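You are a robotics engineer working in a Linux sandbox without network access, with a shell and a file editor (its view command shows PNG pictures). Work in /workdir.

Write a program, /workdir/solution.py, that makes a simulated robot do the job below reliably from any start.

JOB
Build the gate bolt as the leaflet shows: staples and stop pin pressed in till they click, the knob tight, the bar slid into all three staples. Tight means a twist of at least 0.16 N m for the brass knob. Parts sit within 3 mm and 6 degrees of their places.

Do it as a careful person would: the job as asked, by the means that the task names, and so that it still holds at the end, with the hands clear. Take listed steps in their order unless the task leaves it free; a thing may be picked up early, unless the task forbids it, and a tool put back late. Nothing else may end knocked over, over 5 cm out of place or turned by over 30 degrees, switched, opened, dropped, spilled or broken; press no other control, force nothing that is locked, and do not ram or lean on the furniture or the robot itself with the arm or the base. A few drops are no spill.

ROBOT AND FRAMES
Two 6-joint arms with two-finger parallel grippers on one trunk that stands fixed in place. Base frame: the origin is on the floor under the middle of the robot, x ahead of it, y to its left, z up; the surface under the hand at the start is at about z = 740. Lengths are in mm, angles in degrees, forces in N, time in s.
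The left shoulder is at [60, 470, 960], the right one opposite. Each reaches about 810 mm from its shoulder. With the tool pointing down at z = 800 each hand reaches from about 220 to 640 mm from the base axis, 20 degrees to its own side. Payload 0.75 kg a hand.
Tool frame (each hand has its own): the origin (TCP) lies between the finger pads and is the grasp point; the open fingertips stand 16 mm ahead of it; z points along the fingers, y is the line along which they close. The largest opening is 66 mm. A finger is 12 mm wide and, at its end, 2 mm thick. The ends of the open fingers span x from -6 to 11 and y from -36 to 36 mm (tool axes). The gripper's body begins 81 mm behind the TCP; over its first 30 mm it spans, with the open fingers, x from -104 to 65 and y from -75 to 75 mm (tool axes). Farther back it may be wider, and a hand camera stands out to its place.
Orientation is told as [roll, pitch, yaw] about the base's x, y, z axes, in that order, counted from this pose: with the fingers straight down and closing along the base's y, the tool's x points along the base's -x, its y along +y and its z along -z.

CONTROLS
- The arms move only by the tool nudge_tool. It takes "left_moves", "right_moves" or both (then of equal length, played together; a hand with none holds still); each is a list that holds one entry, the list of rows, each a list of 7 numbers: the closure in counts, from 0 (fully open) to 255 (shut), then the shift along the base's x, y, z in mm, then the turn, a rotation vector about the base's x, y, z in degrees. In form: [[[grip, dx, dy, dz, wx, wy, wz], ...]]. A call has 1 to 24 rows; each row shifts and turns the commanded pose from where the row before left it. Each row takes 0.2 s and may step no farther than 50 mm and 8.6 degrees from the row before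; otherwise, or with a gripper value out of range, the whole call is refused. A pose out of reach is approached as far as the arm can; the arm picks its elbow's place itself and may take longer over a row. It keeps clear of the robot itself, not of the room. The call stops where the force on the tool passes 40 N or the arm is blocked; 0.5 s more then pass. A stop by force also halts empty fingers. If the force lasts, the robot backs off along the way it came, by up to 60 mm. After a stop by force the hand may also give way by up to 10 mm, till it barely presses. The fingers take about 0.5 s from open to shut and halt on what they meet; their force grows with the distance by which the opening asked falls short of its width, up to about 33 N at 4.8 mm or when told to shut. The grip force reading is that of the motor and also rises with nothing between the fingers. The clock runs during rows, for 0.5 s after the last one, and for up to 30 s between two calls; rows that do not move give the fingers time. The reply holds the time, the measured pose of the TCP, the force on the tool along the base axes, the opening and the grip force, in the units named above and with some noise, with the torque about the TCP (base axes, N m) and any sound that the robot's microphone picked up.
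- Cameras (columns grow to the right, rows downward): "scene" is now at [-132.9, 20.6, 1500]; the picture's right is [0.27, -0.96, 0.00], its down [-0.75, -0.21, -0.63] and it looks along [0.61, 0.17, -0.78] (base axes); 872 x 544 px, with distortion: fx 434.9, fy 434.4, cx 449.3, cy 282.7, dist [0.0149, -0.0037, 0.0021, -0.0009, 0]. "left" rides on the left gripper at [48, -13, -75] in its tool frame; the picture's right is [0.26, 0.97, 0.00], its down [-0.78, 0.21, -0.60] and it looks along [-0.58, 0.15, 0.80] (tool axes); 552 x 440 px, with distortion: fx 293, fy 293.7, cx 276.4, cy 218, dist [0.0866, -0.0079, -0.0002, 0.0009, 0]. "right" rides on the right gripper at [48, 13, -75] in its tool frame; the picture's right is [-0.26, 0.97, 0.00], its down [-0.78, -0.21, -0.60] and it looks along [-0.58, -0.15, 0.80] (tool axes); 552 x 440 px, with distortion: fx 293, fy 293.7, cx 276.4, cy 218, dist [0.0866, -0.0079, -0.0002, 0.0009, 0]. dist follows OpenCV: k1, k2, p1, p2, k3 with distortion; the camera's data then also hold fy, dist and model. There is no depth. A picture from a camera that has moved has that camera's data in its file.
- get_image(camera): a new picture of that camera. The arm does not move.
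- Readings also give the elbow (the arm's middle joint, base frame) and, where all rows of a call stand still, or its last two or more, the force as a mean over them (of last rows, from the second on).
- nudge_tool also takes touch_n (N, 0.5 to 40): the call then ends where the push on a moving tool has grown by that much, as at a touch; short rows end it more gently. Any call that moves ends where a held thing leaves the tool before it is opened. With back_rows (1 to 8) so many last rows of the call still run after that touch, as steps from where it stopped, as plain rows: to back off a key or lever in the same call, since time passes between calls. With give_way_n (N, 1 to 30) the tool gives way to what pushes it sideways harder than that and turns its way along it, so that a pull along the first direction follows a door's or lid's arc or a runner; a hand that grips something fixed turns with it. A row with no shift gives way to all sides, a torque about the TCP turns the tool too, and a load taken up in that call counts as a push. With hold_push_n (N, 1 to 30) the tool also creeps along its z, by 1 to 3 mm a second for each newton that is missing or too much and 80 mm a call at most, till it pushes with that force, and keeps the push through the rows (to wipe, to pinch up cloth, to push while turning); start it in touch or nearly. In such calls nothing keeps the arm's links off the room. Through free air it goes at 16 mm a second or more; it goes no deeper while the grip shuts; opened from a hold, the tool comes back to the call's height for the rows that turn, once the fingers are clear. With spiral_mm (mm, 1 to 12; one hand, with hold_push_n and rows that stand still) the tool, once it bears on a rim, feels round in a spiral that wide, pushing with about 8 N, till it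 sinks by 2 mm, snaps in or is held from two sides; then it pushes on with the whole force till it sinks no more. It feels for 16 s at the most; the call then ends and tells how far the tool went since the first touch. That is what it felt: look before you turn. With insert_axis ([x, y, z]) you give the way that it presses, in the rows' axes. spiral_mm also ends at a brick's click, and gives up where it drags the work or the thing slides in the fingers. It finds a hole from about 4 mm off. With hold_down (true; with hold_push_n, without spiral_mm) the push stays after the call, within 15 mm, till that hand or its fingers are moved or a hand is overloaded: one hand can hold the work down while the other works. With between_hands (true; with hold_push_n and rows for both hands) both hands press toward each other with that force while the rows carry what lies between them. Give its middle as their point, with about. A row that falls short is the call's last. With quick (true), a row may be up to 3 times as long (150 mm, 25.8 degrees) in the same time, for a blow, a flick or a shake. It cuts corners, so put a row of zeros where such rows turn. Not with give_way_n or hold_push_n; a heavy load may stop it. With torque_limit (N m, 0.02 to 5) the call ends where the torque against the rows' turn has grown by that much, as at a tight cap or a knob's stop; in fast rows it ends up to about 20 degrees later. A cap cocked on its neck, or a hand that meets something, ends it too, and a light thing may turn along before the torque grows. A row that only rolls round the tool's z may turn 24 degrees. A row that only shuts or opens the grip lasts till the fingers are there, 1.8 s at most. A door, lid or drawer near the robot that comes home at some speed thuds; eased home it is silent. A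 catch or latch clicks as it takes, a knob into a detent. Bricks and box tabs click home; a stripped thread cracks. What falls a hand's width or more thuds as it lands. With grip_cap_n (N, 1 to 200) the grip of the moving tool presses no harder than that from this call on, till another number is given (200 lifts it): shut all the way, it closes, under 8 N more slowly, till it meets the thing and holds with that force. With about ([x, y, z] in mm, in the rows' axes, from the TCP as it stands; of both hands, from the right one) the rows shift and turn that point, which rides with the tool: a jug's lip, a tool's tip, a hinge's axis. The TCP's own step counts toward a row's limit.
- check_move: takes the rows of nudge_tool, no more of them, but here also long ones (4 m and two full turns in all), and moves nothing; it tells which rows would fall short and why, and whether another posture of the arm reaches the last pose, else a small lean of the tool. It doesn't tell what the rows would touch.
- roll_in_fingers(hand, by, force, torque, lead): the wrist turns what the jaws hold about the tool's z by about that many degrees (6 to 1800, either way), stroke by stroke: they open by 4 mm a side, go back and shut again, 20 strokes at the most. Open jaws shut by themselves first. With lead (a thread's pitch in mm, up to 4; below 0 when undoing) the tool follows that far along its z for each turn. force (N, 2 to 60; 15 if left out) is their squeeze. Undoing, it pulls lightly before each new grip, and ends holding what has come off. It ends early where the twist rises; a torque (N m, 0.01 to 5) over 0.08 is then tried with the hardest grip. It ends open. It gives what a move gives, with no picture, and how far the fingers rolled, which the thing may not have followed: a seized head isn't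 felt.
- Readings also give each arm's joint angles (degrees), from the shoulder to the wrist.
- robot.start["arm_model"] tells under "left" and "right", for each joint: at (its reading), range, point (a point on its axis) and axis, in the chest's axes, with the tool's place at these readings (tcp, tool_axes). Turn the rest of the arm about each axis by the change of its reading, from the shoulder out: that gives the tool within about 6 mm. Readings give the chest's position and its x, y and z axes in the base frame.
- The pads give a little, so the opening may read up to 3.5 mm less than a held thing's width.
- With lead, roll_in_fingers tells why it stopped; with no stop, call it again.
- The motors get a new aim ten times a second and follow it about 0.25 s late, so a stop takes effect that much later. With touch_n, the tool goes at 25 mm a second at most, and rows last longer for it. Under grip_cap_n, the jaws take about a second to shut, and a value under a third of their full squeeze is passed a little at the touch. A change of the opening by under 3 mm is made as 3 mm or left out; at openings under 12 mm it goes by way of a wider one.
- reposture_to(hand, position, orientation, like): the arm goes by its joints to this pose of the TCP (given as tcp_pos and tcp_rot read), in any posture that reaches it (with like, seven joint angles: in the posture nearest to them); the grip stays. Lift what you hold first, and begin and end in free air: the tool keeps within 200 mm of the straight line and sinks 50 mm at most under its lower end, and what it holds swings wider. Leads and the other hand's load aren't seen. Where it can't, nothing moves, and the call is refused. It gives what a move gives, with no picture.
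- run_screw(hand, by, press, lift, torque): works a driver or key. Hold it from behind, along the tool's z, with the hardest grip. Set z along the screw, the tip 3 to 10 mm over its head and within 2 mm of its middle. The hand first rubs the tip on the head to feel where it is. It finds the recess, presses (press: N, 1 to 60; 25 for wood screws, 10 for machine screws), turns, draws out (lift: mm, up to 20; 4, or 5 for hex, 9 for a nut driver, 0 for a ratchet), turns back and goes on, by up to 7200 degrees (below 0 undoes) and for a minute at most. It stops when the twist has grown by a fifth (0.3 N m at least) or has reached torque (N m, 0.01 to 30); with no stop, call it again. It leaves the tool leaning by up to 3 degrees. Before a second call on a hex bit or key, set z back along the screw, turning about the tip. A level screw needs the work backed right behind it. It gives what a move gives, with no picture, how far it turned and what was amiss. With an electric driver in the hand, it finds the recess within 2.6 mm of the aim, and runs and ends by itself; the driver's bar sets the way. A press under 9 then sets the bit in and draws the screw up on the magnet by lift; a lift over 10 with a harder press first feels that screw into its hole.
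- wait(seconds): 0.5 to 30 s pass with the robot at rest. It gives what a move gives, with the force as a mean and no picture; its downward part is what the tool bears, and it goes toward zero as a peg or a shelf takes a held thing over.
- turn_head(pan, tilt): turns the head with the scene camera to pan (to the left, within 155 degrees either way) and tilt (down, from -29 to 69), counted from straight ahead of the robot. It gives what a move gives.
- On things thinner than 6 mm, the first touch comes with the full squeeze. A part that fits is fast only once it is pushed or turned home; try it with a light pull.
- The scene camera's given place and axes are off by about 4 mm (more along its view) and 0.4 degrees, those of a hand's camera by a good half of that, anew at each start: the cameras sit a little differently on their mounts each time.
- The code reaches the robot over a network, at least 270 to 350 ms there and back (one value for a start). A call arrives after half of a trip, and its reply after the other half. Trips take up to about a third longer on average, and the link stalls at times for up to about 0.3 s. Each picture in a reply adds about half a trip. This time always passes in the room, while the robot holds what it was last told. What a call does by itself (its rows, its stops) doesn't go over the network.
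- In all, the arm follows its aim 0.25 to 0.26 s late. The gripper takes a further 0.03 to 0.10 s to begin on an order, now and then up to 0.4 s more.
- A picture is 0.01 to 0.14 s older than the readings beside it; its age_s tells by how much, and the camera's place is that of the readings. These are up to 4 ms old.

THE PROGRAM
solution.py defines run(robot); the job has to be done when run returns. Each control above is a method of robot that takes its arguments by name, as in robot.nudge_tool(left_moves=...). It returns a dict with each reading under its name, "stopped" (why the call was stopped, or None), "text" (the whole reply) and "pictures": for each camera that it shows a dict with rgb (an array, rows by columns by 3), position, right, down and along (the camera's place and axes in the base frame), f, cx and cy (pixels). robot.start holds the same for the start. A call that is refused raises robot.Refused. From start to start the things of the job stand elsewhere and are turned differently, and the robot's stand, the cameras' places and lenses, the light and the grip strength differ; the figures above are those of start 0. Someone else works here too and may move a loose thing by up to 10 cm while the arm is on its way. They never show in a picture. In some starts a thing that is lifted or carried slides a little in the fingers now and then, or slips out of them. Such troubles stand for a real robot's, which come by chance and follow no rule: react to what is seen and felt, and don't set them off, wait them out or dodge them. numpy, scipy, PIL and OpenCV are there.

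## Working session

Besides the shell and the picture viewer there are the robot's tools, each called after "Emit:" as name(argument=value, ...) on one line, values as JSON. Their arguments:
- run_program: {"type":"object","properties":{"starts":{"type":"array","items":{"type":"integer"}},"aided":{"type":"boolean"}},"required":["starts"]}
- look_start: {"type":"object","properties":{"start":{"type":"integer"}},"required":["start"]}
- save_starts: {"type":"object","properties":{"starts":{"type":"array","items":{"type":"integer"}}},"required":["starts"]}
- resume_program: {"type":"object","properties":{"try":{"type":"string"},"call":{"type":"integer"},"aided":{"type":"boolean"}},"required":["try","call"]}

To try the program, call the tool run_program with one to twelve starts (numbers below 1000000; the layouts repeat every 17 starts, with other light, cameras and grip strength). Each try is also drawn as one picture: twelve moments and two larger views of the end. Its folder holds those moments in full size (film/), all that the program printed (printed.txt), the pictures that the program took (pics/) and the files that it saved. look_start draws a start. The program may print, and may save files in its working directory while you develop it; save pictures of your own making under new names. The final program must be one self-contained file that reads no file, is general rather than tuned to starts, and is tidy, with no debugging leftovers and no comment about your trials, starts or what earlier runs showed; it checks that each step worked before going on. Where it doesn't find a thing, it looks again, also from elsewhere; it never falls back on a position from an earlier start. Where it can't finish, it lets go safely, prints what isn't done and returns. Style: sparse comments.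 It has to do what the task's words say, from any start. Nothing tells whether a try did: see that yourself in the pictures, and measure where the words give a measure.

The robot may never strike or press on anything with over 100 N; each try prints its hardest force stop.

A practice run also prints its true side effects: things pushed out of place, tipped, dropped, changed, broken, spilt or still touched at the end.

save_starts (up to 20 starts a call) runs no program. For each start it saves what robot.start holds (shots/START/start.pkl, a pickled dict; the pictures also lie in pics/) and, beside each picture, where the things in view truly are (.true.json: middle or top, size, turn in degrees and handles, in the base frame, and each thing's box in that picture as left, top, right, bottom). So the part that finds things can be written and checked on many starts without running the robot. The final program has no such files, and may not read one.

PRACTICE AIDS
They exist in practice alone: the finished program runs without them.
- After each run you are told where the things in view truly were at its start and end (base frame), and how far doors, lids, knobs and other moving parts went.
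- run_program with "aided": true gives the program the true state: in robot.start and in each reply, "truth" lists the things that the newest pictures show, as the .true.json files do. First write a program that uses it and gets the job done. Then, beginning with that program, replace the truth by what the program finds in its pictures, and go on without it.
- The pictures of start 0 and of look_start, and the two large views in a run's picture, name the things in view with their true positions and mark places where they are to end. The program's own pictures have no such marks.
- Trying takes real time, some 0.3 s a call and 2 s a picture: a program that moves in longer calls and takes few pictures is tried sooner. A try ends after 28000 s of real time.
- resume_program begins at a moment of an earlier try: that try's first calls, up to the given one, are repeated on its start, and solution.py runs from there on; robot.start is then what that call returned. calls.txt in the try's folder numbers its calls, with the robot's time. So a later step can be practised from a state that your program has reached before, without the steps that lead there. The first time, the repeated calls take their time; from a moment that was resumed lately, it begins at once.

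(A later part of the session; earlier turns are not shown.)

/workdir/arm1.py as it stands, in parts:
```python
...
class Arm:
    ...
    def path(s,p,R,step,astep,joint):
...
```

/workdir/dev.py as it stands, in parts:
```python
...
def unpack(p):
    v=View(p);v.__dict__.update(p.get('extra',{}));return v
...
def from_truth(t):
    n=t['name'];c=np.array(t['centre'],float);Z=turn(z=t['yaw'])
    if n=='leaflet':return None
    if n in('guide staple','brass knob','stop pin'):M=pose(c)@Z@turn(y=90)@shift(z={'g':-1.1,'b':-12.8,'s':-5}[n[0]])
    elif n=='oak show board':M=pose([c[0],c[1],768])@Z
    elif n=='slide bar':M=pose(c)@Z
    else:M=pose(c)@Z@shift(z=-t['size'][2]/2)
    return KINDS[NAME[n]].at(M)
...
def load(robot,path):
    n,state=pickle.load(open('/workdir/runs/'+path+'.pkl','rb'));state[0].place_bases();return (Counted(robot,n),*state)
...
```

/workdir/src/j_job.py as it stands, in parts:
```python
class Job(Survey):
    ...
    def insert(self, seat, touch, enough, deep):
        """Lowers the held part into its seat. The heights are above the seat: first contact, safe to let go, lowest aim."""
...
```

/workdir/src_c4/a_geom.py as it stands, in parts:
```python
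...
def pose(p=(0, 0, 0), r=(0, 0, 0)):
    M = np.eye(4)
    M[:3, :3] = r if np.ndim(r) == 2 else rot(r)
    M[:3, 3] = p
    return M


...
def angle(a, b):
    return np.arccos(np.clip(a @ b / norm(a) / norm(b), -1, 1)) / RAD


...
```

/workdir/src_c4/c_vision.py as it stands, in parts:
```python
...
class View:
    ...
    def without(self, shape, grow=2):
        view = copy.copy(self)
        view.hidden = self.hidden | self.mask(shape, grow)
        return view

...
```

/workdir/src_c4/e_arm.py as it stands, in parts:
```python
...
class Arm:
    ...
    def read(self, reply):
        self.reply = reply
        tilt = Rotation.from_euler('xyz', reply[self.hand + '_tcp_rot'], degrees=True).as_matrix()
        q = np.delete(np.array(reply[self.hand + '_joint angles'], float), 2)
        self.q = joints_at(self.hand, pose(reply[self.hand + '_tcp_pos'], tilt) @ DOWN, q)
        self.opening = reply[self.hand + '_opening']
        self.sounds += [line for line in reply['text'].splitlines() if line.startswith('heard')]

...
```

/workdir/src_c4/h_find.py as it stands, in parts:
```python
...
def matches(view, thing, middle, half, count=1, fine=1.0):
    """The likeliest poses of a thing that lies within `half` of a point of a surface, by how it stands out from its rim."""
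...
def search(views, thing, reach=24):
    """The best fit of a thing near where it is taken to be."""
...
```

Emit:
run_program(starts=[0,1,2,3,4,5,6,7,8,10,11,12], aided=true)

```text
start 0: the program ran to its end; ended at 257 s after 89 calls; force stops 0; side effects: none; picture: runs/034_start0/film.png
truly, at the start (base frame, mm): oak show board middle [558.0, 98.0, 758.0], turned -86.0 degrees; back plate middle [403.0, 539.0, 753.0], turned 66.0 degrees; keeper plate middle [351.0, 354.0, 757.0], turned 44.0 degrees; slide bar middle [515.0, 417.0, 754.0], turned -168.0 degrees; guide staple middle [357.0, 183.0, 747.0], turned 163.0 degrees; guide staple middle [573.0, -258.0, 747.0], turned 4.0 degrees; guide staple middle [314.0, 8.0, 747.0], turned -56.0 degrees; brass knob middle [302.0, -158.0, 753.0], turned -145.0 degrees; stop pin middle [343.0, -347.0, 748.0], turned -60.0 degrees; staple rack middle [370.0, -180.0, 752.0], turned -90.0 degrees; plate rest middle [381.0, 389.0, 747.0], turned -72.0 degrees
truly, at the end (base frame, mm): oak show board middle [558.0, 98.0, 758.0], turned -86.0 degrees; back plate middle [443.0, 580.0, 742.0], turned 70.0 degrees; keeper plate middle [351.0, 354.0, 756.0], turned 44.0 degrees; slide bar middle [515.0, 417.0, 754.0], turned -168.0 degrees; guide staple middle [357.0, 183.0, 747.0], turned 163.0 degrees; guide staple middle [573.0, -258.0, 747.0], turned 4.0 degrees; guide staple middle [314.0, 8.0, 747.0], turned -56.0 degrees; brass knob middle [302.0, -158.0, 753.0], turned -145.0 degrees; stop pin middle [343.0, -347.0, 748.0], turned -60.0 degrees; staple rack middle [370.0, -180.0, 752.0], turned -90.0 degrees; plate rest middle [381.0, 389.0, 747.0], turned -72.0 degrees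; leaflet middle [770.0, 124.0, 873.0], turned -96.0 degrees

start 1: the program ran to its end; ended at 212 s after 78 calls; force stops 0; side effects: none; picture: runs/034_start1/film.png
truly, at the start (base frame, mm): oak show board middle [617.0, 76.0, 758.0], turned 93.0 degrees; back plate middle [386.0, 53.0, 742.0], turned -88.0 degrees; keeper plate middle [338.0, 427.0, 752.0], turned 43.0 degrees; slide bar middle [601.0, 393.0, 746.0], turned 49.0 degrees; guide staple middle [394.0, -456.0, 747.0], turned -49.0 degrees; guide staple middle [475.0, -156.0, 747.0], turned 56.0 degrees; guide staple middle [481.0, -55.0, 747.0], turned 140.0 degrees; brass knob middle [312.0, -34.0, 753.0], turned -157.0 degrees; stop pin middle [321.0, -304.0, 748.0], turned 81.0 degrees; staple rack middle [370.0, -230.0, 752.0], turned -90.0 degrees; plate rest middle [398.0, 364.0, 747.0], turned -110.0 degrees
truly, at the end (base frame, mm): oak show board middle [617.0, 76.0, 758.0], turned 93.0 degrees; back plate middle [386.0, 53.0, 742.0], turned -88.0 degrees; keeper plate middle [338.0, 427.0, 752.0], turned 43.0 degrees; slide bar middle [601.0, 393.0, 746.0], turned 49.0 degrees; guide staple middle [394.0, -456.0, 747.0], turned -49.0 degrees; guide staple middle [475.0, -156.0, 747.0], turned 56.0 degrees; guide staple middle [481.0, -55.0, 747.0], turned 140.0 degrees; brass knob middle [312.0, -34.0, 753.0], turned -157.0 degrees; stop pin middle [321.0, -304.0, 748.0], turned 81.0 degrees; staple rack middle [370.0, -230.0, 752.0], turned -90.0 degrees; plate rest middle [398.0, 364.0, 747.0], turned -110.0 degrees

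start 2: the program ran to its end; ended at 241 s after 85 calls; force stops 0; side effects: none; picture: runs/034_start2/film.png
truly, at the start (base frame, mm): oak show board middle [556.0, -43.0, 758.0], turned -104.0 degrees; back plate middle [608.0, 263.0, 742.0], turned -127.0 degrees; keeper plate middle [461.0, 340.0, 756.0], turned 52.0 degrees; slide bar middle [367.0, 10.0, 746.0], turned -49.0 degrees; guide staple middle [619.0, -275.0, 747.0], turned 34.0 degrees; guide staple middle [373.0, -108.0, 747.0], turned -127.0 degrees; guide staple middle [302.0, -325.0, 747.0], turned 12.0 degrees; brass knob middle [316.0, -144.0, 753.0], turned 93.0 degrees; stop pin middle [576.0, -272.0, 748.0], turned -49.0 degrees; staple rack middle [370.0, -280.0, 752.0], turned -90.0 degrees; plate rest middle [381.0, 267.0, 747.0], turned -105.0 degrees
truly, at the end (base frame, mm): oak show board middle [556.0, -43.0, 758.0], turned -104.0 degrees; back plate middle [608.0, 263.0, 742.0], turned -127.0 degrees; keeper plate middle [461.0, 340.0, 756.0], turned 52.0 degrees; slide bar middle [367.0, 10.0, 746.0], turned -49.0 degrees; guide staple middle [619.0, -275.0, 747.0], turned 34.0 degrees; guide staple middle [373.0, -108.0, 747.0], turned -127.0 degrees; guide staple middle [302.0, -325.0, 747.0], turned 12.0 degrees; brass knob middle [316.0, -144.0, 753.0], turned 93.0 degrees; stop pin middle [576.0, -272.0, 748.0], turned -49.0 degrees; staple rack middle [370.0, -280.0, 752.0], turned -90.0 degrees; leaflet middle [810.0, -7.0, 873.0], turned -83.0 degrees; plate rest middle [381.0, 267.0, 747.0], turned -105.0 degrees

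start 3: the program ran to its end; ended at 232 s after 83 calls; force stops 0; side effects: none; picture: runs/034_start3/film.png
truly, at the start (base frame, mm): oak show board middle [587.0, 124.0, 758.0], turned -87.0 degrees; back plate middle [360.0, 586.0, 755.0], turned 135.0 degrees; keeper plate middle [626.0, 372.0, 742.0], turned -104.0 degrees; slide bar middle [358.0, 379.0, 760.0], turned -25.0 degrees; guide staple middle [445.0, 164.0, 747.0], turned -145.0 degrees; guide staple middle [305.0, -180.0, 747.0], turned -6.0 degrees; guide staple middle [409.0, 81.0, 747.0], turned -5.0 degrees; brass knob middle [304.0, 4.0, 753.0], turned -123.0 degrees; stop pin middle [403.0, -235.0, 748.0], turned -90.0 degrees; staple rack middle [370.0, -80.0, 752.0], turned -90.0 degrees; plate rest middle [373.0, 467.0, 747.0], turned -87.0 degrees
truly, at the end (base frame, mm): oak show board middle [587.0, 124.0, 758.0], turned -87.0 degrees; back plate middle [360.0, 586.0, 755.0], turned 135.0 degrees; keeper plate middle [626.0, 372.0, 742.0], turned -104.0 degrees; slide bar middle [358.0, 379.0, 760.0], turned -25.0 degrees; guide staple middle [445.0, 164.0, 747.0], turned -145.0 degrees; guide staple middle [305.0, -180.0, 747.0], turned -6.0 degrees; guide staple middle [409.0, 81.0, 747.0], turned -5.0 degrees; brass knob middle [304.0, 4.0, 753.0], turned -123.0 degrees; stop pin middle [403.0, -235.0, 748.0], turned -90.0 degrees; staple rack middle [370.0, -80.0, 752.0], turned -90.0 degrees; leaflet middle [809.0, 177.0, 873.0], turned -92.0 degrees

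start 4: the program ran to its end; ended at 229 s after 80 calls; force stops 0; side effects: none; picture: runs/034_start4/film.png
truly, at the start (base frame, mm): oak show board middle [515.0, 62.0, 758.0], turned -95.0 degrees; back plate middle [339.0, 459.0, 756.0], turned -156.0 degrees; keeper plate middle [289.0, 119.0, 742.0], turned 73.0 degrees; slide bar middle [501.0, 345.0, 746.0], turned -80.0 degrees; guide staple middle [536.0, -141.0, 747.0], turned 137.0 degrees; guide staple middle [362.0, 112.0, 747.0], turned -90.0 degrees; guide staple middle [447.0, -230.0, 747.0], turned 41.0 degrees; brass knob middle [269.0, -255.0, 753.0], turned -89.0 degrees; stop pin middle [271.0, 17.0, 748.0], turned 2.0 degrees; staple rack middle [320.0, -180.0, 752.0], turned -90.0 degrees; plate rest middle [345.0, 370.0, 747.0], turned -90.0 degrees
truly, at the end (base frame, mm): oak show board middle [515.0, 62.0, 758.0], turned -95.0 degrees; back plate middle [339.0, 459.0, 756.0], turned -156.0 degrees; keeper plate middle [289.0, 119.0, 742.0], turned 73.0 degrees; slide bar middle [501.0, 345.0, 746.0], turned -80.0 degrees; guide staple middle [536.0, -141.0, 747.0], turned 137.0 degrees; guide staple middle [362.0, 112.0, 747.0], turned -90.0 degrees; guide staple middle [447.0, -230.0, 747.0], turned 41.0 degrees; brass knob middle [269.0, -255.0, 753.0], turned -89.0 degrees; stop pin middle [271.0, 17.0, 748.0], turned 2.0 degrees; staple rack middle [320.0, -180.0, 752.0], turned -90.0 degrees; plate rest middle [345.0, 370.0, 747.0], turned -90.0 degrees; leaflet middle [724.0, 25.0, 873.0], turned -89.0 degrees

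start 5: the program ran to its end; ended at 266 s after 89 calls; force stops 0; side effects: none; picture: runs/034_start5/film.png
truly, at the start (base frame, mm): oak show board middle [561.0, 76.0, 758.0], turned -93.0 degrees; back plate middle [429.0, 516.0, 756.0], turned -12.0 degrees; keeper plate middle [331.0, 182.0, 742.0], turned -77.0 degrees; slide bar middle [439.0, 348.0, 756.0], turned 97.0 degrees; guide staple middle [328.0, 82.0, 747.0], turned 113.0 degrees; guide staple middle [445.0, 92.0, 747.0], turned 44.0 degrees; guide staple middle [552.0, -176.0, 747.0], turned -156.0 degrees; brass knob middle [304.0, -191.0, 753.0], turned -82.0 degrees; stop pin middle [435.0, -180.0, 748.0], turned 162.0 degrees; staple rack middle [370.0, -180.0, 752.0], turned -90.0 degrees
truly, at the end (base frame, mm): oak show board middle [561.0, 76.0, 758.0], turned -93.0 degrees; back plate middle [429.0, 516.0, 756.0], turned -12.0 degrees; keeper plate middle [331.0, 182.0, 742.0], turned -77.0 degrees; slide bar middle [439.0, 348.0, 756.0], turned 97.0 degrees; guide staple middle [328.0, 82.0, 747.0], turned 113.0 degrees; guide staple middle [445.0, 92.0, 747.0], turned 44.0 degrees; guide staple middle [552.0, -176.0, 747.0], turned -156.0 degrees; brass knob middle [304.0, -191.0, 753.0], turned -82.0 degrees; stop pin middle [435.0, -180.0, 748.0], turned 162.0 degrees; staple rack middle [370.0, -180.0, 752.0], turned -90.0 degrees; plate rest middle [432.0, 418.0, 747.0], turned -83.0 degrees

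start 6: the program ran to its end; ended at 42 s after 14 calls; force stops 0; side effects: none; picture: runs/034_start6/film.png
truly, at the start (base frame, mm): oak show board middle [547.0, -26.0, 758.0], turned 81.0 degrees; back plate middle [443.0, 372.0, 756.0], turned -45.0 degrees; keeper plate middle [417.0, 17.0, 742.0], turned 99.0 degrees; slide bar middle [365.0, 220.0, 746.0], turned 155.0 degrees; guide staple middle [312.0, 82.0, 747.0], turned -98.0 degrees; guide staple middle [386.0, 115.0, 747.0], turned -127.0 degrees; guide staple middle [414.0, -51.0, 747.0], turned -103.0 degrees; brass knob middle [305.0, 46.0, 753.0], turned -88.0 degrees; stop pin middle [353.0, -128.0, 748.0], turned 142.0 degrees; staple rack middle [307.0, -128.0, 752.0], turned -90.0 degrees; plate rest middle [478.0, 377.0, 747.0], turned -65.0 degrees
truly, at the end (base frame, mm): oak show board middle [542.0, -77.0, 758.0], turned 80.0 degrees; back plate middle [443.0, 372.0, 756.0], turned -45.0 degrees; keeper plate middle [417.0, 17.0, 742.0], turned 99.0 degrees; slide bar middle [365.0, 220.0, 746.0], turned 155.0 degrees; guide staple middle [312.0, 82.0, 747.0], turned -98.0 degrees; guide staple middle [386.0, 115.0, 747.0], turned -127.0 degrees; guide staple middle [414.0, -51.0, 747.0], turned -103.0 degrees; brass knob middle [305.0, 46.0, 753.0], turned -88.0 degrees; stop pin middle [353.0, -128.0, 748.0], turned 142.0 degrees; leaflet middle [772.0, 101.0, 873.0], turned -87.0 degrees; plate rest middle [478.0, 377.0, 747.0], turned -65.0 degrees; staple rack middle [307.0, -128.0, 752.0], turned -90.0 degrees
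the left camera does not see the board as expected

start 7: the program ran to its end; ended at 235 s after 83 calls; force stops 0; side effects: none; picture: runs/034_start7/film.png
truly, at the start (base frame, mm): oak show board middle [542.0, -3.0, 758.0], turned -87.0 degrees; back plate middle [515.0, 388.0, 751.0], turned 169.0 degrees; keeper plate middle [430.0, 550.0, 742.0], turned 31.0 degrees; slide bar middle [353.0, 125.0, 746.0], turned 97.0 degrees; guide staple middle [470.0, -386.0, 747.0], turned 83.0 degrees; guide staple middle [302.0, -293.0, 747.0], turned 7.0 degrees; guide staple middle [552.0, -262.0, 747.0], turned 4.0 degrees; brass knob middle [330.0, -43.0, 753.0], turned -73.0 degrees; stop pin middle [325.0, -161.0, 748.0], turned -38.0 degrees; staple rack middle [370.0, -180.0, 752.0], turned -90.0 degrees; plate rest middle [402.0, 354.0, 747.0], turned -99.0 degrees
truly, at the end (base frame, mm): oak show board middle [542.0, -3.0, 758.0], turned -87.0 degrees; back plate middle [515.0, 388.0, 751.0], turned 169.0 degrees; keeper plate middle [430.0, 550.0, 742.0], turned 31.0 degrees; slide bar middle [353.0, 125.0, 746.0], turned 97.0 degrees; guide staple middle [470.0, -386.0, 747.0], turned 83.0 degrees; guide staple middle [302.0, -293.0, 747.0], turned 7.0 degrees; guide staple middle [552.0, -262.0, 747.0], turned 4.0 degrees; brass knob middle [330.0, -43.0, 753.0], turned -73.0 degrees; stop pin middle [325.0, -161.0, 748.0], turned -38.0 degrees; staple rack middle [370.0, -180.0, 752.0], turned -90.0 degrees; plate rest middle [402.0, 354.0, 747.0], turned -99.0 degrees

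start 8: the program ran to its end; ended at 216 s after 78 calls; force stops 0; side effects: none; picture: runs/034_start8/film.png
truly, at the start (base frame, mm): oak show board middle [529.0, 125.0, 758.0], turned 155.0 degrees; back plate middle [476.0, 468.0, 751.0], turned -167.0 degrees; keeper plate middle [467.0, 346.0, 752.0], turned 116.0 degrees; slide bar middle [299.0, 296.0, 746.0], turned -82.0 degrees; guide staple middle [310.0, 105.0, 747.0], turned -126.0 degrees; guide staple middle [533.0, -219.0, 747.0], turned 143.0 degrees; guide staple middle [523.0, -126.0, 747.0], turned 77.0 degrees; brass knob middle [321.0, -362.0, 753.0], turned -5.0 degrees; stop pin middle [504.0, -25.0, 748.0], turned 86.0 degrees; plate rest middle [380.0, 389.0, 747.0], turned -81.0 degrees; staple rack middle [370.0, -180.0, 752.0], turned -90.0 degrees
truly, at the end (base frame, mm): oak show board middle [529.0, 125.0, 758.0], turned 155.0 degrees; back plate middle [476.0, 468.0, 751.0], turned -167.0 degrees; keeper plate middle [467.0, 346.0, 752.0], turned 116.0 degrees; slide bar middle [299.0, 296.0, 746.0], turned -82.0 degrees; guide staple middle [310.0, 105.0, 747.0], turned -126.0 degrees; guide staple middle [533.0, -219.0, 747.0], turned 143.0 degrees; guide staple middle [523.0, -126.0, 747.0], turned 77.0 degrees; brass knob middle [321.0, -362.0, 753.0], turned -5.0 degrees; stop pin middle [504.0, -25.0, 748.0], turned 86.0 degrees; staple rack middle [370.0, -180.0, 752.0], turned -90.0 degrees; plate rest middle [380.0, 389.0, 747.0], turned -81.0 degrees; leaflet middle [816.0, 92.0, 873.0], turned -86.0 degrees

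start 10: the program ran to its end; ended at 254 s after 86 calls; force stops 0; side effects: none; picture: runs/034_start10/film.png
truly, at the start (base frame, mm): oak show board middle [525.0, 160.0, 758.0], turned -90.0 degrees; back plate middle [539.0, 494.0, 742.0], turned -62.0 degrees; keeper plate middle [308.0, 307.0, 742.0], turned -174.0 degrees; slide bar middle [330.0, 166.0, 746.0], turned -105.0 degrees; guide staple middle [643.0, 91.0, 747.0], turned 64.0 degrees; guide staple middle [496.0, -123.0, 747.0], turned 115.0 degrees; guide staple middle [412.0, 101.0, 747.0], turned 104.0 degrees; brass knob middle [526.0, -29.0, 753.0], turned -118.0 degrees; stop pin middle [347.0, -261.0, 748.0], turned -58.0 degrees; staple rack middle [370.0, -80.0, 752.0], turned -90.0 degrees; plate rest middle [395.0, 470.0, 747.0], turned -90.0 degrees
truly, at the end (base frame, mm): oak show board middle [525.0, 160.0, 758.0], turned -90.0 degrees; back plate middle [539.0, 494.0, 742.0], turned -62.0 degrees; keeper plate middle [308.0, 307.0, 742.0], turned -174.0 degrees; slide bar middle [330.0, 166.0, 746.0], turned -105.0 degrees; guide staple middle [643.0, 91.0, 747.0], turned 64.0 degrees; guide staple middle [496.0, -123.0, 747.0], turned 115.0 degrees; guide staple middle [412.0, 101.0, 747.0], turned 104.0 degrees; brass knob middle [526.0, -29.0, 753.0], turned -118.0 degrees; stop pin middle [347.0, -261.0, 748.0], turned -58.0 degrees; staple rack middle [370.0, -80.0, 752.0], turned -90.0 degrees

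start 11: the program ran to its end; ended at 253 s after 89 calls; force stops 0; side effects: none; picture: runs/034_start11/film.png
truly, at the start (base frame, mm): oak show board middle [499.0, 173.0, 758.0], turned -174.0 degrees; back plate middle [313.0, 386.0, 756.0], turned 90.0 degrees; keeper plate middle [575.0, 420.0, 742.0], turned 122.0 degrees; slide bar middle [544.0, 295.0, 746.0], turned -11.0 degrees; guide staple middle [296.0, -182.0, 747.0], turned -157.0 degrees; guide staple middle [316.0, 46.0, 747.0], turned 113.0 degrees; guide staple middle [551.0, 35.0, 747.0], turned 47.0 degrees; brass knob middle [428.0, -216.0, 753.0], turned -139.0 degrees; stop pin middle [303.0, -93.0, 748.0], turned -118.0 degrees; staple rack middle [370.0, -180.0, 752.0], turned -90.0 degrees; plate rest middle [370.0, 390.0, 747.0], turned -92.0 degrees
truly, at the end (base frame, mm): oak show board middle [499.0, 173.0, 758.0], turned -174.0 degrees; back plate middle [313.0, 386.0, 756.0], turned 90.0 degrees; keeper plate middle [575.0, 420.0, 742.0], turned 122.0 degrees; slide bar middle [563.0, 341.0, 746.0], turned -8.0 degrees; guide staple middle [296.0, -182.0, 747.0], turned -157.0 degrees; guide staple middle [316.0, 46.0, 747.0], turned 113.0 degrees; guide staple middle [551.0, 35.0, 747.0], turned 47.0 degrees; brass knob middle [428.0, -216.0, 753.0], turned -139.0 degrees; stop pin middle [303.0, -93.0, 748.0], turned -118.0 degrees; staple rack middle [370.0, -180.0, 752.0], turned -90.0 degrees; plate rest middle [370.0, 390.0, 747.0], turned -92.0 degrees

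start 12: the program ran to its end; ended at 226 s after 82 calls; force stops 0; side effects: none; picture: runs/034_start12/film.png
truly, at the start (base frame, mm): oak show board middle [559.0, 133.0, 758.0], turned 79.0 degrees; back plate middle [410.0, 581.0, 756.0], turned -171.0 degrees; keeper plate middle [356.0, 268.0, 742.0], turned -4.0 degrees; slide bar middle [530.0, 403.0, 746.0], turned -101.0 degrees; guide staple middle [348.0, 109.0, 747.0], turned -176.0 degrees; guide staple middle [386.0, -277.0, 747.0], turned -37.0 degrees; guide staple middle [325.0, -108.0, 747.0], turned -84.0 degrees; brass knob middle [302.0, -51.0, 753.0], turned 60.0 degrees; stop pin middle [450.0, -75.0, 748.0], turned 16.0 degrees; staple rack middle [370.0, -80.0, 752.0], turned -90.0 degrees
truly, at the end (base frame, mm): oak show board middle [559.0, 133.0, 758.0], turned 79.0 degrees; back plate middle [410.0, 581.0, 756.0], turned -171.0 degrees; keeper plate middle [356.0, 268.0, 742.0], turned -4.0 degrees; slide bar middle [530.0, 403.0, 746.0], turned -101.0 degrees; guide staple middle [348.0, 109.0, 747.0], turned -176.0 degrees; guide staple middle [386.0, -277.0, 747.0], turned -37.0 degrees; guide staple middle [325.0, -108.0, 747.0], turned -84.0 degrees; brass knob middle [302.0, -51.0, 753.0], turned 60.0 degrees; stop pin middle [450.0, -75.0, 748.0], turned 16.0 degrees; staple rack middle [370.0, -80.0, 752.0], turned -90.0 degrees; leaflet middle [793.0, 190.0, 873.0], turned -94.0 degrees
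```

Emit:
run_program(starts=[13,14,15], aided=true)

```text
start 13: the program ran to its end; ended at 251 s after 87 calls; force stops 0; side effects: none; picture: runs/035_start13/film.png
truly, at the start (base frame, mm): oak show board middle [617.0, 202.0, 758.0], turned -89.0 degrees; back plate middle [420.0, 537.0, 756.0], turned -147.0 degrees; keeper plate middle [336.0, 312.0, 742.0], turned -140.0 degrees; slide bar middle [445.0, 275.0, 746.0], turned 62.0 degrees; guide staple middle [374.0, -242.0, 747.0], turned 94.0 degrees; guide staple middle [298.0, 204.0, 747.0], turned 110.0 degrees; guide staple middle [345.0, 131.0, 747.0], turned 34.0 degrees; brass knob middle [434.0, -168.0, 753.0], turned -138.0 degrees; stop pin middle [535.0, -27.0, 748.0], turned 93.0 degrees; staple rack middle [399.0, -62.0, 752.0], turned -96.0 degrees
truly, at the end (base frame, mm): oak show board middle [617.0, 202.0, 758.0], turned -89.0 degrees; back plate middle [420.0, 537.0, 756.0], turned -147.0 degrees; keeper plate middle [336.0, 312.0, 742.0], turned -140.0 degrees; slide bar middle [445.0, 275.0, 746.0], turned 62.0 degrees; guide staple middle [374.0, -242.0, 747.0], turned 94.0 degrees; guide staple middle [298.0, 204.0, 747.0], turned 110.0 degrees; guide staple middle [345.0, 131.0, 747.0], turned 34.0 degrees; brass knob middle [434.0, -168.0, 753.0], turned -138.0 degrees; stop pin middle [535.0, -27.0, 748.0], turned 93.0 degrees; staple rack middle [399.0, -62.0, 752.0], turned -96.0 degrees; leaflet middle [809.0, 180.0, 873.0], turned -87.0 degrees

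start 14: the program ran to its end; ended at 216 s after 80 calls; force stops 0; side effects: none; picture: runs/035_start14/film.png
truly, at the start (base frame, mm): oak show board middle [511.0, -42.0, 758.0], turned -95.0 degrees; back plate middle [339.0, -6.0, 742.0], turned -122.0 degrees; keeper plate middle [581.0, 233.0, 742.0], turned 152.0 degrees; slide bar middle [351.0, 284.0, 760.0], turned -91.0 degrees; guide staple middle [565.0, -299.0, 747.0], turned 172.0 degrees; guide staple middle [294.0, -302.0, 747.0], turned 124.0 degrees; guide staple middle [296.0, -144.0, 747.0], turned 161.0 degrees; brass knob middle [438.0, -255.0, 753.0], turned 69.0 degrees; stop pin middle [391.0, -118.0, 748.0], turned 118.0 degrees; staple rack middle [370.0, -280.0, 752.0], turned -90.0 degrees; plate rest middle [362.0, 242.0, 747.0], turned -85.0 degrees
truly, at the end (base frame, mm): oak show board middle [511.0, -42.0, 758.0], turned -95.0 degrees; back plate middle [339.0, -6.0, 742.0], turned -122.0 degrees; keeper plate middle [581.0, 233.0, 742.0], turned 152.0 degrees; slide bar middle [351.0, 284.0, 760.0], turned -91.0 degrees; guide staple middle [565.0, -299.0, 747.0], turned 172.0 degrees; guide staple middle [294.0, -302.0, 747.0], turned 124.0 degrees; guide staple middle [296.0, -144.0, 747.0], turned 161.0 degrees; brass knob middle [438.0, -255.0, 753.0], turned 69.0 degrees; stop pin middle [391.0, -118.0, 748.0], turned 118.0 degrees; staple rack middle [370.0, -280.0, 752.0], turned -90.0 degrees; plate rest middle [362.0, 242.0, 747.0], turned -85.0 degrees

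start 15: the program ran to its end; ended at 258 s after 86 calls; force stops 0; side effects: none; picture: runs/035_start15/film.png
truly, at the start (base frame, mm): oak show board middle [566.0, -16.0, 758.0], turned -91.0 degrees; back plate middle [368.0, 379.0, 753.0], turned 49.0 degrees; keeper plate middle [345.0, 174.0, 756.0], turned -176.0 degrees; slide bar middle [593.0, 228.0, 746.0], turned -154.0 degrees; guide staple middle [295.0, -233.0, 747.0], turned 68.0 degrees; guide staple middle [376.0, 41.0, 747.0], turned -43.0 degrees; guide staple middle [458.0, 5.0, 747.0], turned 140.0 degrees; brass knob middle [358.0, -79.0, 753.0], turned 65.0 degrees; stop pin middle [475.0, -229.0, 748.0], turned -83.0 degrees; staple rack middle [370.0, -280.0, 752.0], turned -90.0 degrees; plate rest middle [370.0, 238.0, 747.0], turned -99.0 degrees
truly, at the end (base frame, mm): oak show board middle [566.0, -16.0, 758.0], turned -91.0 degrees; back plate middle [368.0, 379.0, 753.0], turned 49.0 degrees; keeper plate middle [345.0, 174.0, 756.0], turned -176.0 degrees; slide bar middle [593.0, 228.0, 746.0], turned -154.0 degrees; guide staple middle [295.0, -233.0, 747.0], turned 68.0 degrees; guide staple middle [376.0, 41.0, 747.0], turned -43.0 degrees; guide staple middle [458.0, 5.0, 747.0], turned 140.0 degrees; brass knob middle [358.0, -79.0, 753.0], turned 65.0 degrees; stop pin middle [475.0, -229.0, 748.0], turned -83.0 degrees; staple rack middle [370.0, -280.0, 752.0], turned -90.0 degrees; plate rest middle [370.0, 238.0, 747.0], turned -99.0 degrees
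```

```bash
cd /workdir && for s in $(seq 0 16); do d=$(ls -d runs/03[345]_start$s); echo "$s $(grep -c 'sight_mark.*True' $d/log.txt)/$(grep -c 'sight_mark.*False' $d/log.txt) $(grep -E '^(board|rest)' $d/log.txt | sed 's/\.0//g' | tr '\n' ' ')"; done
cat > /tmp/ds.py <<'E'
import sys;sys.path.insert(0,'/workdir')
from dev import *
def data(s):
    things,out=pickle.load(open(glob.glob(f'/workdir/runs/03[345]_start{s}/data.pkl')[0],'rb'))
    T=[]
    for o in out[::-1]:
        for t in o[3]:
            u=from_truth(t)
            if u and not any(w.name==u.name and (u.name!='staple' or norm(w.centre-u.centre)<15) for w in T):u.tilt=t['tilt'];T.append(u)
    return things,out,T
E
cat > /tmp/t.py <<'E'
exec(open('/tmp/ds.py').read())
from multiprocessing import Pool
def f(s):
    things,out,T=data(s);L=[]
    for i,(tag,p,pv,tr) in enumerate(out):
        if tag not in('speck','knob'):continue
        v=unpack(pv)
        for t in things:
            if t.name in('board','rack') :v=v.without(t.solid,1)
        t=min(T,key=lambda t:norm(t.centre-p));d=norm(t.centre-p);line=f"{s:2d}.{i:2d} {t.name[:6] if d<25 else '--':6s} d{d:3.0f} r{norm(v.eye[:3,3]-p):.0f}"
        for n in('staple','pin') if tag=='speck' else('knob',):
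            K=KINDS[n];th=K.at(pose((*p[:2],TABLE))@K.lying);m=matches(v,K,[*p[:2],TABLE],(24,24),1,.5)
            ft=search([v],th);e=norm(K.at(ft.pose).centre-t.centre);ea=angle(ft.pose[:3,2],t.pose[:3,2])
            line+=f" | {n[:2]} m{m[0][0] if m else 0:.2f} s{ft.score:.2f} n{ft.count:3d}"+(f" e{e:.0f} a{min(ea,180-ea):.0f}" if n==t.name and d<25 else '')
        L.append(line)
    return L
with Pool(2) as P:L=sum(P.map(f,[s for s in range(17) if s!=6]),[])
print('\n'.join(sorted(L,key=lambda l:l[6:12])))
E
python /tmp/t.py
```

```text
0 17/0 board [559.2  99.2 758.9] -85 [([558, 98, 758], -86, 0)] rest [380.4 388.4 746.9] 108 [([381, 389, 747], -72, 0)] 
1 16/1 board [616.7  76.8 759. ] 93 [([617, 76, 758], 93, 0)] rest [396.5 364.8 747. ] 70 [([398, 364, 747], -110, 0)] 
2 17/0 board [551.7 -44.1 759. ] -105 [([556, -43, 758], -104, 0)] rest [380.  267.4 746.8] 74 [([381, 267, 747], -105, 0)] 
3 17/1 board [581.2 122.8 758.9] -87 [([587, 124, 758], -87, 0)] rest [368.5 467.1 746.9] 93 [([373, 467, 747], -87, 0)] 
4 16/1 board [512.2  67.7 758.9] -94 [([515, 62, 758], -95, 0)] rest [339.9 373.5 747. ] 91 [([345, 370, 747], -90, 0)] 
5 17/0 board [561.9  78.5 759.1] -93 [([561, 76, 758], -93, 0)] rest [432.1 420.2 747. ] 97 [([432, 418, 747], -83, 0)] 
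6 1/3 
7 17/0 board [540.2  -4.8 758.9] -88 [([542, -3, 758], -87, 0)] rest [402.7 353.7 746.9] 81 [([402, 354, 747], -99, 0)] 
8 17/0 board [528.2 125.5 759. ] 155 [([529, 125, 758], 155, 0)] rest [380.  389.8 746.8] 99 [([380, 389, 747], -81, 0)] 
9 17/0 board [544.9 181.6 758.9] -101 [([546, 180, 758], -101, 0)] rest [457.9 500.8 746.9] 87 [([460, 500, 747], -93, 0)] 
10 17/0 board [526.3 162.9 758.9] -90 [([525, 160, 758], -90, 0)] rest [395.5 471.3 746.9] 90 [([395, 470, 747], -90, 0)] 
11 17/0 board [499.3 167.8 758.8] -175 [([499, 173, 758], -174, 0)] rest [373.  385.9 746.8] 88 [([370, 390, 747], -92, 0)] 
12 16/1 board [562.2 128.4 758.9] 78 [([559, 133, 758], 79, 0)] rest [364.1 490.8 746.8] 89 [([358, 495, 747], -91, 0)] 
13 17/0 board [617.2 202.4 758.9] -89 [([617, 202, 758], -89, 0)] rest [432.2 539.1 746.8] -71 [([431, 539, 747], -71, 0)] 
14 17/0 board [517.1 -39.5 759. ] -95 [([511, -42, 758], -95, 0)] rest [367.5 244.2 746.9] 96 [([362, 242, 747], -85, 0)] 
15 17/0 board [569.3 -10.4 758.9] -91 [([566, -16, 758], -91, 0)] rest [371.3 241.9 746.8] 81 [([370, 238, 747], -99, 0)] 
16 17/0 board [587.4 -92.8 759. ] 107 [([590, -94, 758], 107, 0)] rest [504.  241.6 747. ] -71 [] 
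 0.13 --     d 25 r179 | st m0.79 s0.64 n113 | pi m0.56 s0.39 n 55
 2.12 --     d 28 r198 | st m0.96 s0.70 n 93 | pi m0.77 s0.52 n 46
 3.12 --     d 48 r197 | st m0.52 s0.46 n 97 | pi m0.46 s0.32 n 45
 3.13 --     d 31 r182 | st m0.78 s0.79 n 97 | pi m0.58 s0.40 n 47
 5.12 --     d 27 r182 | st m0.59 s0.72 n109 | pi m0.38 s0.38 n 53
 5.13 --     d 28 r182 | st m0.53 s0.42 n110 | pi m0.43 s0.34 n 51
 7.11 --     d 28 r186 | st m0.68 s0.70 n102 | pi m0.61 s0.40 n 47
 7.13 --     d 26 r190 | st m0.79 s0.65 n106 | pi m0.78 s0.42 n 51
 9.12 --     d174 r176 | st m0.05 s0.01 n102 | pi m0.06 s0.01 n 51
10. 9 --     d234 r178 | st m0.04 s0.01 n 99 | pi m0.03 s0.00 n 55
10.10 --     d215 r188 | st m0.04 s0.01 n 92 | pi m0.04 s0.00 n 45
10.13 --     d238 r188 | st m0.05 s0.00 n 97 | pi m0.06 s0.01 n 52
11.13 --     d 26 r186 | st m0.88 s0.67 n108 | pi m0.65 s0.40 n 53
12.12 --     d 28 r197 | st m0.71 s0.80 n104 | pi m0.52 s0.45 n 49
13. 9 --     d202 r179 | st m0.13 s0.09 n105 | pi m0.14 s0.13 n 53
14.12 --     d 30 r195 | st m0.68 s0.60 n 94 | pi m0.49 s0.57 n 47
16.13 --     d 30 r174 | st m0.61 s0.85 n 99 | pi m0.56 s0.39 n 51
 0. 7 knob   d 16 r184 | kn m0.65 s0.91 n 73 e3 a1
 1. 7 knob   d  3 r174 | kn m0.71 s0.91 n 75 e2 a1
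 2. 7 knob   d  7 r182 | kn m0.52 s0.94 n 72 e6 a1
 3. 7 knob   d  8 r189 | kn m0.72 s0.93 n 72 e6 a1
 4. 7 knob   d  5 r186 | kn m0.52 s0.85 n 71 e3 a0
 5. 7 knob   d  3 r192 | kn m0.68 s0.89 n 67 e3 a0
 7. 7 knob   d  3 r190 | kn m0.60 s0.88 n 69 e2 a1
 8. 7 knob   d  4 r190 | kn m0.60 s0.95 n 69 e1 a0
 9. 7 knob   d  3 r185 | kn m0.61 s0.80 n 71 e1 a0
10. 7 knob   d  4 r175 | kn m0.63 s0.89 n 76 e5 a1
11. 7 knob   d  4 r183 | kn m0.52 s0.76 n 73 e5 a0
12. 7 knob   d  3 r186 | kn m0.52 s0.87 n 70 e3 a2
13. 7 knob   d  8 r175 | kn m0.71 s0.77 n 76 e2 a0
14. 7 knob   d  7 r186 | kn m0.68 s0.86 n 67 e6 a0
15. 7 knob   d  5 r186 | kn m0.57 s0.92 n 70 e4 a0
16. 7 knob   d 15 r186 | kn m0.71 s0.93 n 66 e2 a1
 0. 8 pin    d  1 r192 | st m0.55 s0.21 n101 | pi m1.05 s0.60 n 49 e3 a4
 1.11 pin    d  7 r198 | st m0.44 s0.20 n 98 | pi m0.93 s0.42 n 47 e4 a13
 2. 9 pin    d  8 r179 | st m0.48 s0.17 n106 | pi m0.94 s0.69 n 54 e7 a2
 2.13 pin    d 23 r179 | st m0.96 s0.82 n107 | pi m1.00 s0.68 n 60 e6 a3
 3. 8 pin    d  9 r183 | st m0.53 s0.23 n107 | pi m0.98 s0.52 n 53 e7 a3
 4. 9 pin    d  4 r179 | st m0.56 s0.19 n106 | pi m1.10 s0.46 n 52 e5 a8
 5. 9 pin    d  6 r199 | st m0.35 s0.23 n 93 | pi m0.70 s0.49 n 45 e3 a1
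 7.12 pin    d  3 r189 | st m0.47 s0.32 n 63 | pi m0.95 s0.54 n 41 e2 a1
 8. 9 pin    d  2 r187 | st m0.44 s0.18 n105 | pi m0.91 s0.51 n 50 e1 a1
 9. 9 pin    d  2 r183 | st m0.48 s0.22 n107 | pi m0.96 s0.60 n 52 e3 a4
10. 8 pin    d  3 r200 | st m0.52 s0.19 n 95 | pi m1.01 s0.49 n 49 e5 a3
11.10 pin    d  1 r179 | st m0.51 s0.17 n109 | pi m1.00 s0.74 n 54 e2 a0
12. 8 pin    d  7 r176 | st m0.42 s0.22 n111 | pi m0.91 s0.71 n 54 e4 a0
13.10 pin    d  1 r168 | st m0.50 s0.28 n114 | pi m0.78 s0.58 n 58 e1 a2
14. 9 pin    d  5 r184 | st m0.50 s0.21 n104 | pi m0.91 s0.70 n 52 e6 a1
15. 8 pin    d  6 r182 | st m0.38 s0.23 n103 | pi m0.77 s0.69 n 51 e7 a0
16. 9 pin    d  4 r192 | st m0.47 s0.16 n101 | pi m0.95 s0.59 n 50 e3 a4
 0. 9 staple d  5 r174 | st m0.98 s0.72 n107 e4 a1 | pi m0.70 s0.47 n 56
 0.10 staple d  3 r183 | st m0.82 s0.79 n105 e0 a1 | pi m0.57 s0.42 n 49
 0.11 staple d  2 r183 | st m0.70 s0.60 n102 e3 a1 | pi m0.80 s0.58 n 51
 0.12 staple d 21 r175 | st m0.85 s0.79 n100 e4 a0 | pi m0.62 s0.53 n 48
 1. 8 staple d 14 r188 | st m0.75 s0.69 n 95 e1 a0 | pi m0.76 s0.54 n 47
 1. 9 staple d 11 r179 | st m0.76 s0.74 n111 e2 a1 | pi m0.55 s0.59 n 56
 1.10 staple d  8 r191 | st m0.81 s0.67 n 97 e2 a0 | pi m0.67 s0.49 n 50
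 2. 8 staple d  4 r197 | st m0.93 s0.72 n101 e7 a0 | pi m0.76 s0.52 n 50
 2.10 staple d  5 r191 | st m0.88 s0.71 n 98 e6 a0 | pi m0.69 s0.60 n 47
 2.11 staple d  5 r188 | st m0.98 s0.77 n104 e6 a0 | pi m0.71 s0.46 n 52
 3. 9 staple d  5 r187 | st m0.84 s0.68 n101 e7 a0 | pi m0.63 s0.46 n 52
 3.10 staple d  5 r183 | st m0.84 s0.86 n102 e6 a0 | pi m0.65 s0.46 n 48
 3.11 staple d  5 r191 | st m0.91 s0.55 n100 e6 a0 | pi m0.75 s0.48 n 50
 4. 8 staple d  7 r179 | st m0.98 s0.57 n111 e5 a3 | pi m0.70 s0.59 n 56
 4.10 staple d  6 r177 | st m1.02 s0.74 n109 e5 a1 | pi m0.76 s0.47 n 54
 4.11 staple d  3 r182 | st m1.01 s0.81 n101 e5 a0 | pi m0.84 s0.41 n 50
 5. 8 staple d  2 r183 | st m0.63 s0.91 n106 e3 a1 | pi m0.39 s0.41 n 51
 5.10 staple d  3 r183 | st m0.66 s0.61 n103 e2 a0 | pi m0.56 s0.46 n 50
 5.11 staple d  2 r190 | st m0.61 s0.58 n101 e7 a1 | pi m0.50 s0.50 n 52
 7. 8 staple d  1 r186 | st m0.90 s0.70 n102 e2 a0 | pi m0.76 s0.39 n 52
 7. 9 staple d 13 r180 | st m0.87 s0.73 n103 e2 a1 | pi m0.73 s0.38 n 53
 7.10 staple d  2 r186 | st m0.88 s0.75 n103 e3 a1 | pi m0.68 s0.37 n 53
 8. 8 staple d 12 r175 | st m0.80 s0.74 n112 e1 a0 | pi m0.59 s0.45 n 56
 8.10 staple d  1 r183 | st m0.73 s0.64 n104 e1 a1 | pi m0.70 s0.54 n 50
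 8.11 staple d  2 r178 | st m0.87 s0.80 n102 e1 a0 | pi m0.60 s0.45 n 50
 9. 8 staple d  2 r185 | st m0.86 s0.49 n102 e2 a4 | pi m0.76 s0.43 n 48
 9.10 staple d  3 r179 | st m0.85 s0.71 n103 e3 a0 | pi m0.68 s0.47 n 51
 9.11 staple d  2 r186 | st m0.77 s0.69 n100 e2 a0 | pi m0.66 s0.54 n 51
 9.13 staple d 23 r186 | st m0.71 s0.56 n 97 e2 a0 | pi m0.65 s0.48 n 47
10.11 staple d  9 r181 | st m0.90 s0.73 n109 e5 a1 | pi m0.65 s0.53 n 53
10.12 staple d  4 r176 | st m0.95 s0.72 n107 e3 a1 | pi m0.75 s0.39 n 53
11. 8 staple d 12 r183 | st m0.99 s0.65 n100 e4 a0 | pi m0.90 s0.54 n 50
11. 9 staple d  4 r188 | st m0.90 s0.51 n 99 e5 a3 | pi m0.81 s0.59 n 49
11.11 staple d  5 r191 | st m0.92 s0.70 n102 e5 a1 | pi m0.81 s0.51 n 50
11.12 staple d 22 r196 | st m0.90 s0.60 n 99 e4 a0 | pi m0.77 s0.54 n 47
12. 9 staple d  3 r190 | st m0.66 s0.61 n102 e2 a1 | pi m0.72 s0.52 n 50
12.10 staple d  3 r185 | st m0.78 s0.55 n101 e4 a1 | pi m0.63 s0.54 n 50
12.11 staple d  9 r184 | st m0.68 s0.83 n 79 e3 a1 | pi m0.53 s0.61 n 21
13. 8 staple d  7 r189 | st m0.60 s0.57 n102 e1 a2 | pi m0.62 s0.53 n 53
13.11 staple d  3 r184 | st m0.60 s0.42 n101 e3 a4 | pi m0.63 s0.31 n 53
13.12 staple d  2 r191 | st m0.85 s0.65 n101 e2 a0 | pi m0.94 s0.41 n 52
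13.13 staple d 22 r183 | st m0.73 s0.41 n109 e1 a0 | pi m0.76 s0.46 n 56
14. 8 staple d 17 r198 | st m0.84 s0.77 n 99 e6 a0 | pi m0.57 s0.44 n 50
14.10 staple d  6 r195 | st m0.81 s0.74 n 99 e7 a0 | pi m0.55 s0.48 n 50
14.11 staple d 17 r189 | st m0.76 s0.79 n102 e7 a1 | pi m0.54 s0.44 n 49
15. 9 staple d  6 r182 | st m0.82 s0.80 n104 e5 a1 | pi m0.55 s0.52 n 48
15.10 staple d  7 r190 | st m0.78 s0.90 n 99 e5 a1 | pi m0.61 s0.49 n 48
15.11 staple d  5 r183 | st m0.77 s0.75 n102 e4 a1 | pi m0.52 s0.48 n 51
15.12 staple d 20 r189 | st m0.84 s0.87 n 94 e6 a1 | pi m0.57 s0.39 n 45
16. 8 staple d  2 r189 | st m0.84 s0.83 n103 e3 a0 | pi m0.63 s0.45 n 52
16.10 staple d  4 r175 | st m0.90 s0.81 n108 e3 a1 | pi m0.65 s0.41 n 52
16.11 staple d  3 r186 | st m0.82 s0.85 n102 e2 a0 | pi m0.60 s0.49 n 49
16.12 staple d 22 r189 | st m0.84 s0.69 n111 e3 a0 | pi m0.63 s0.52 n 53
```

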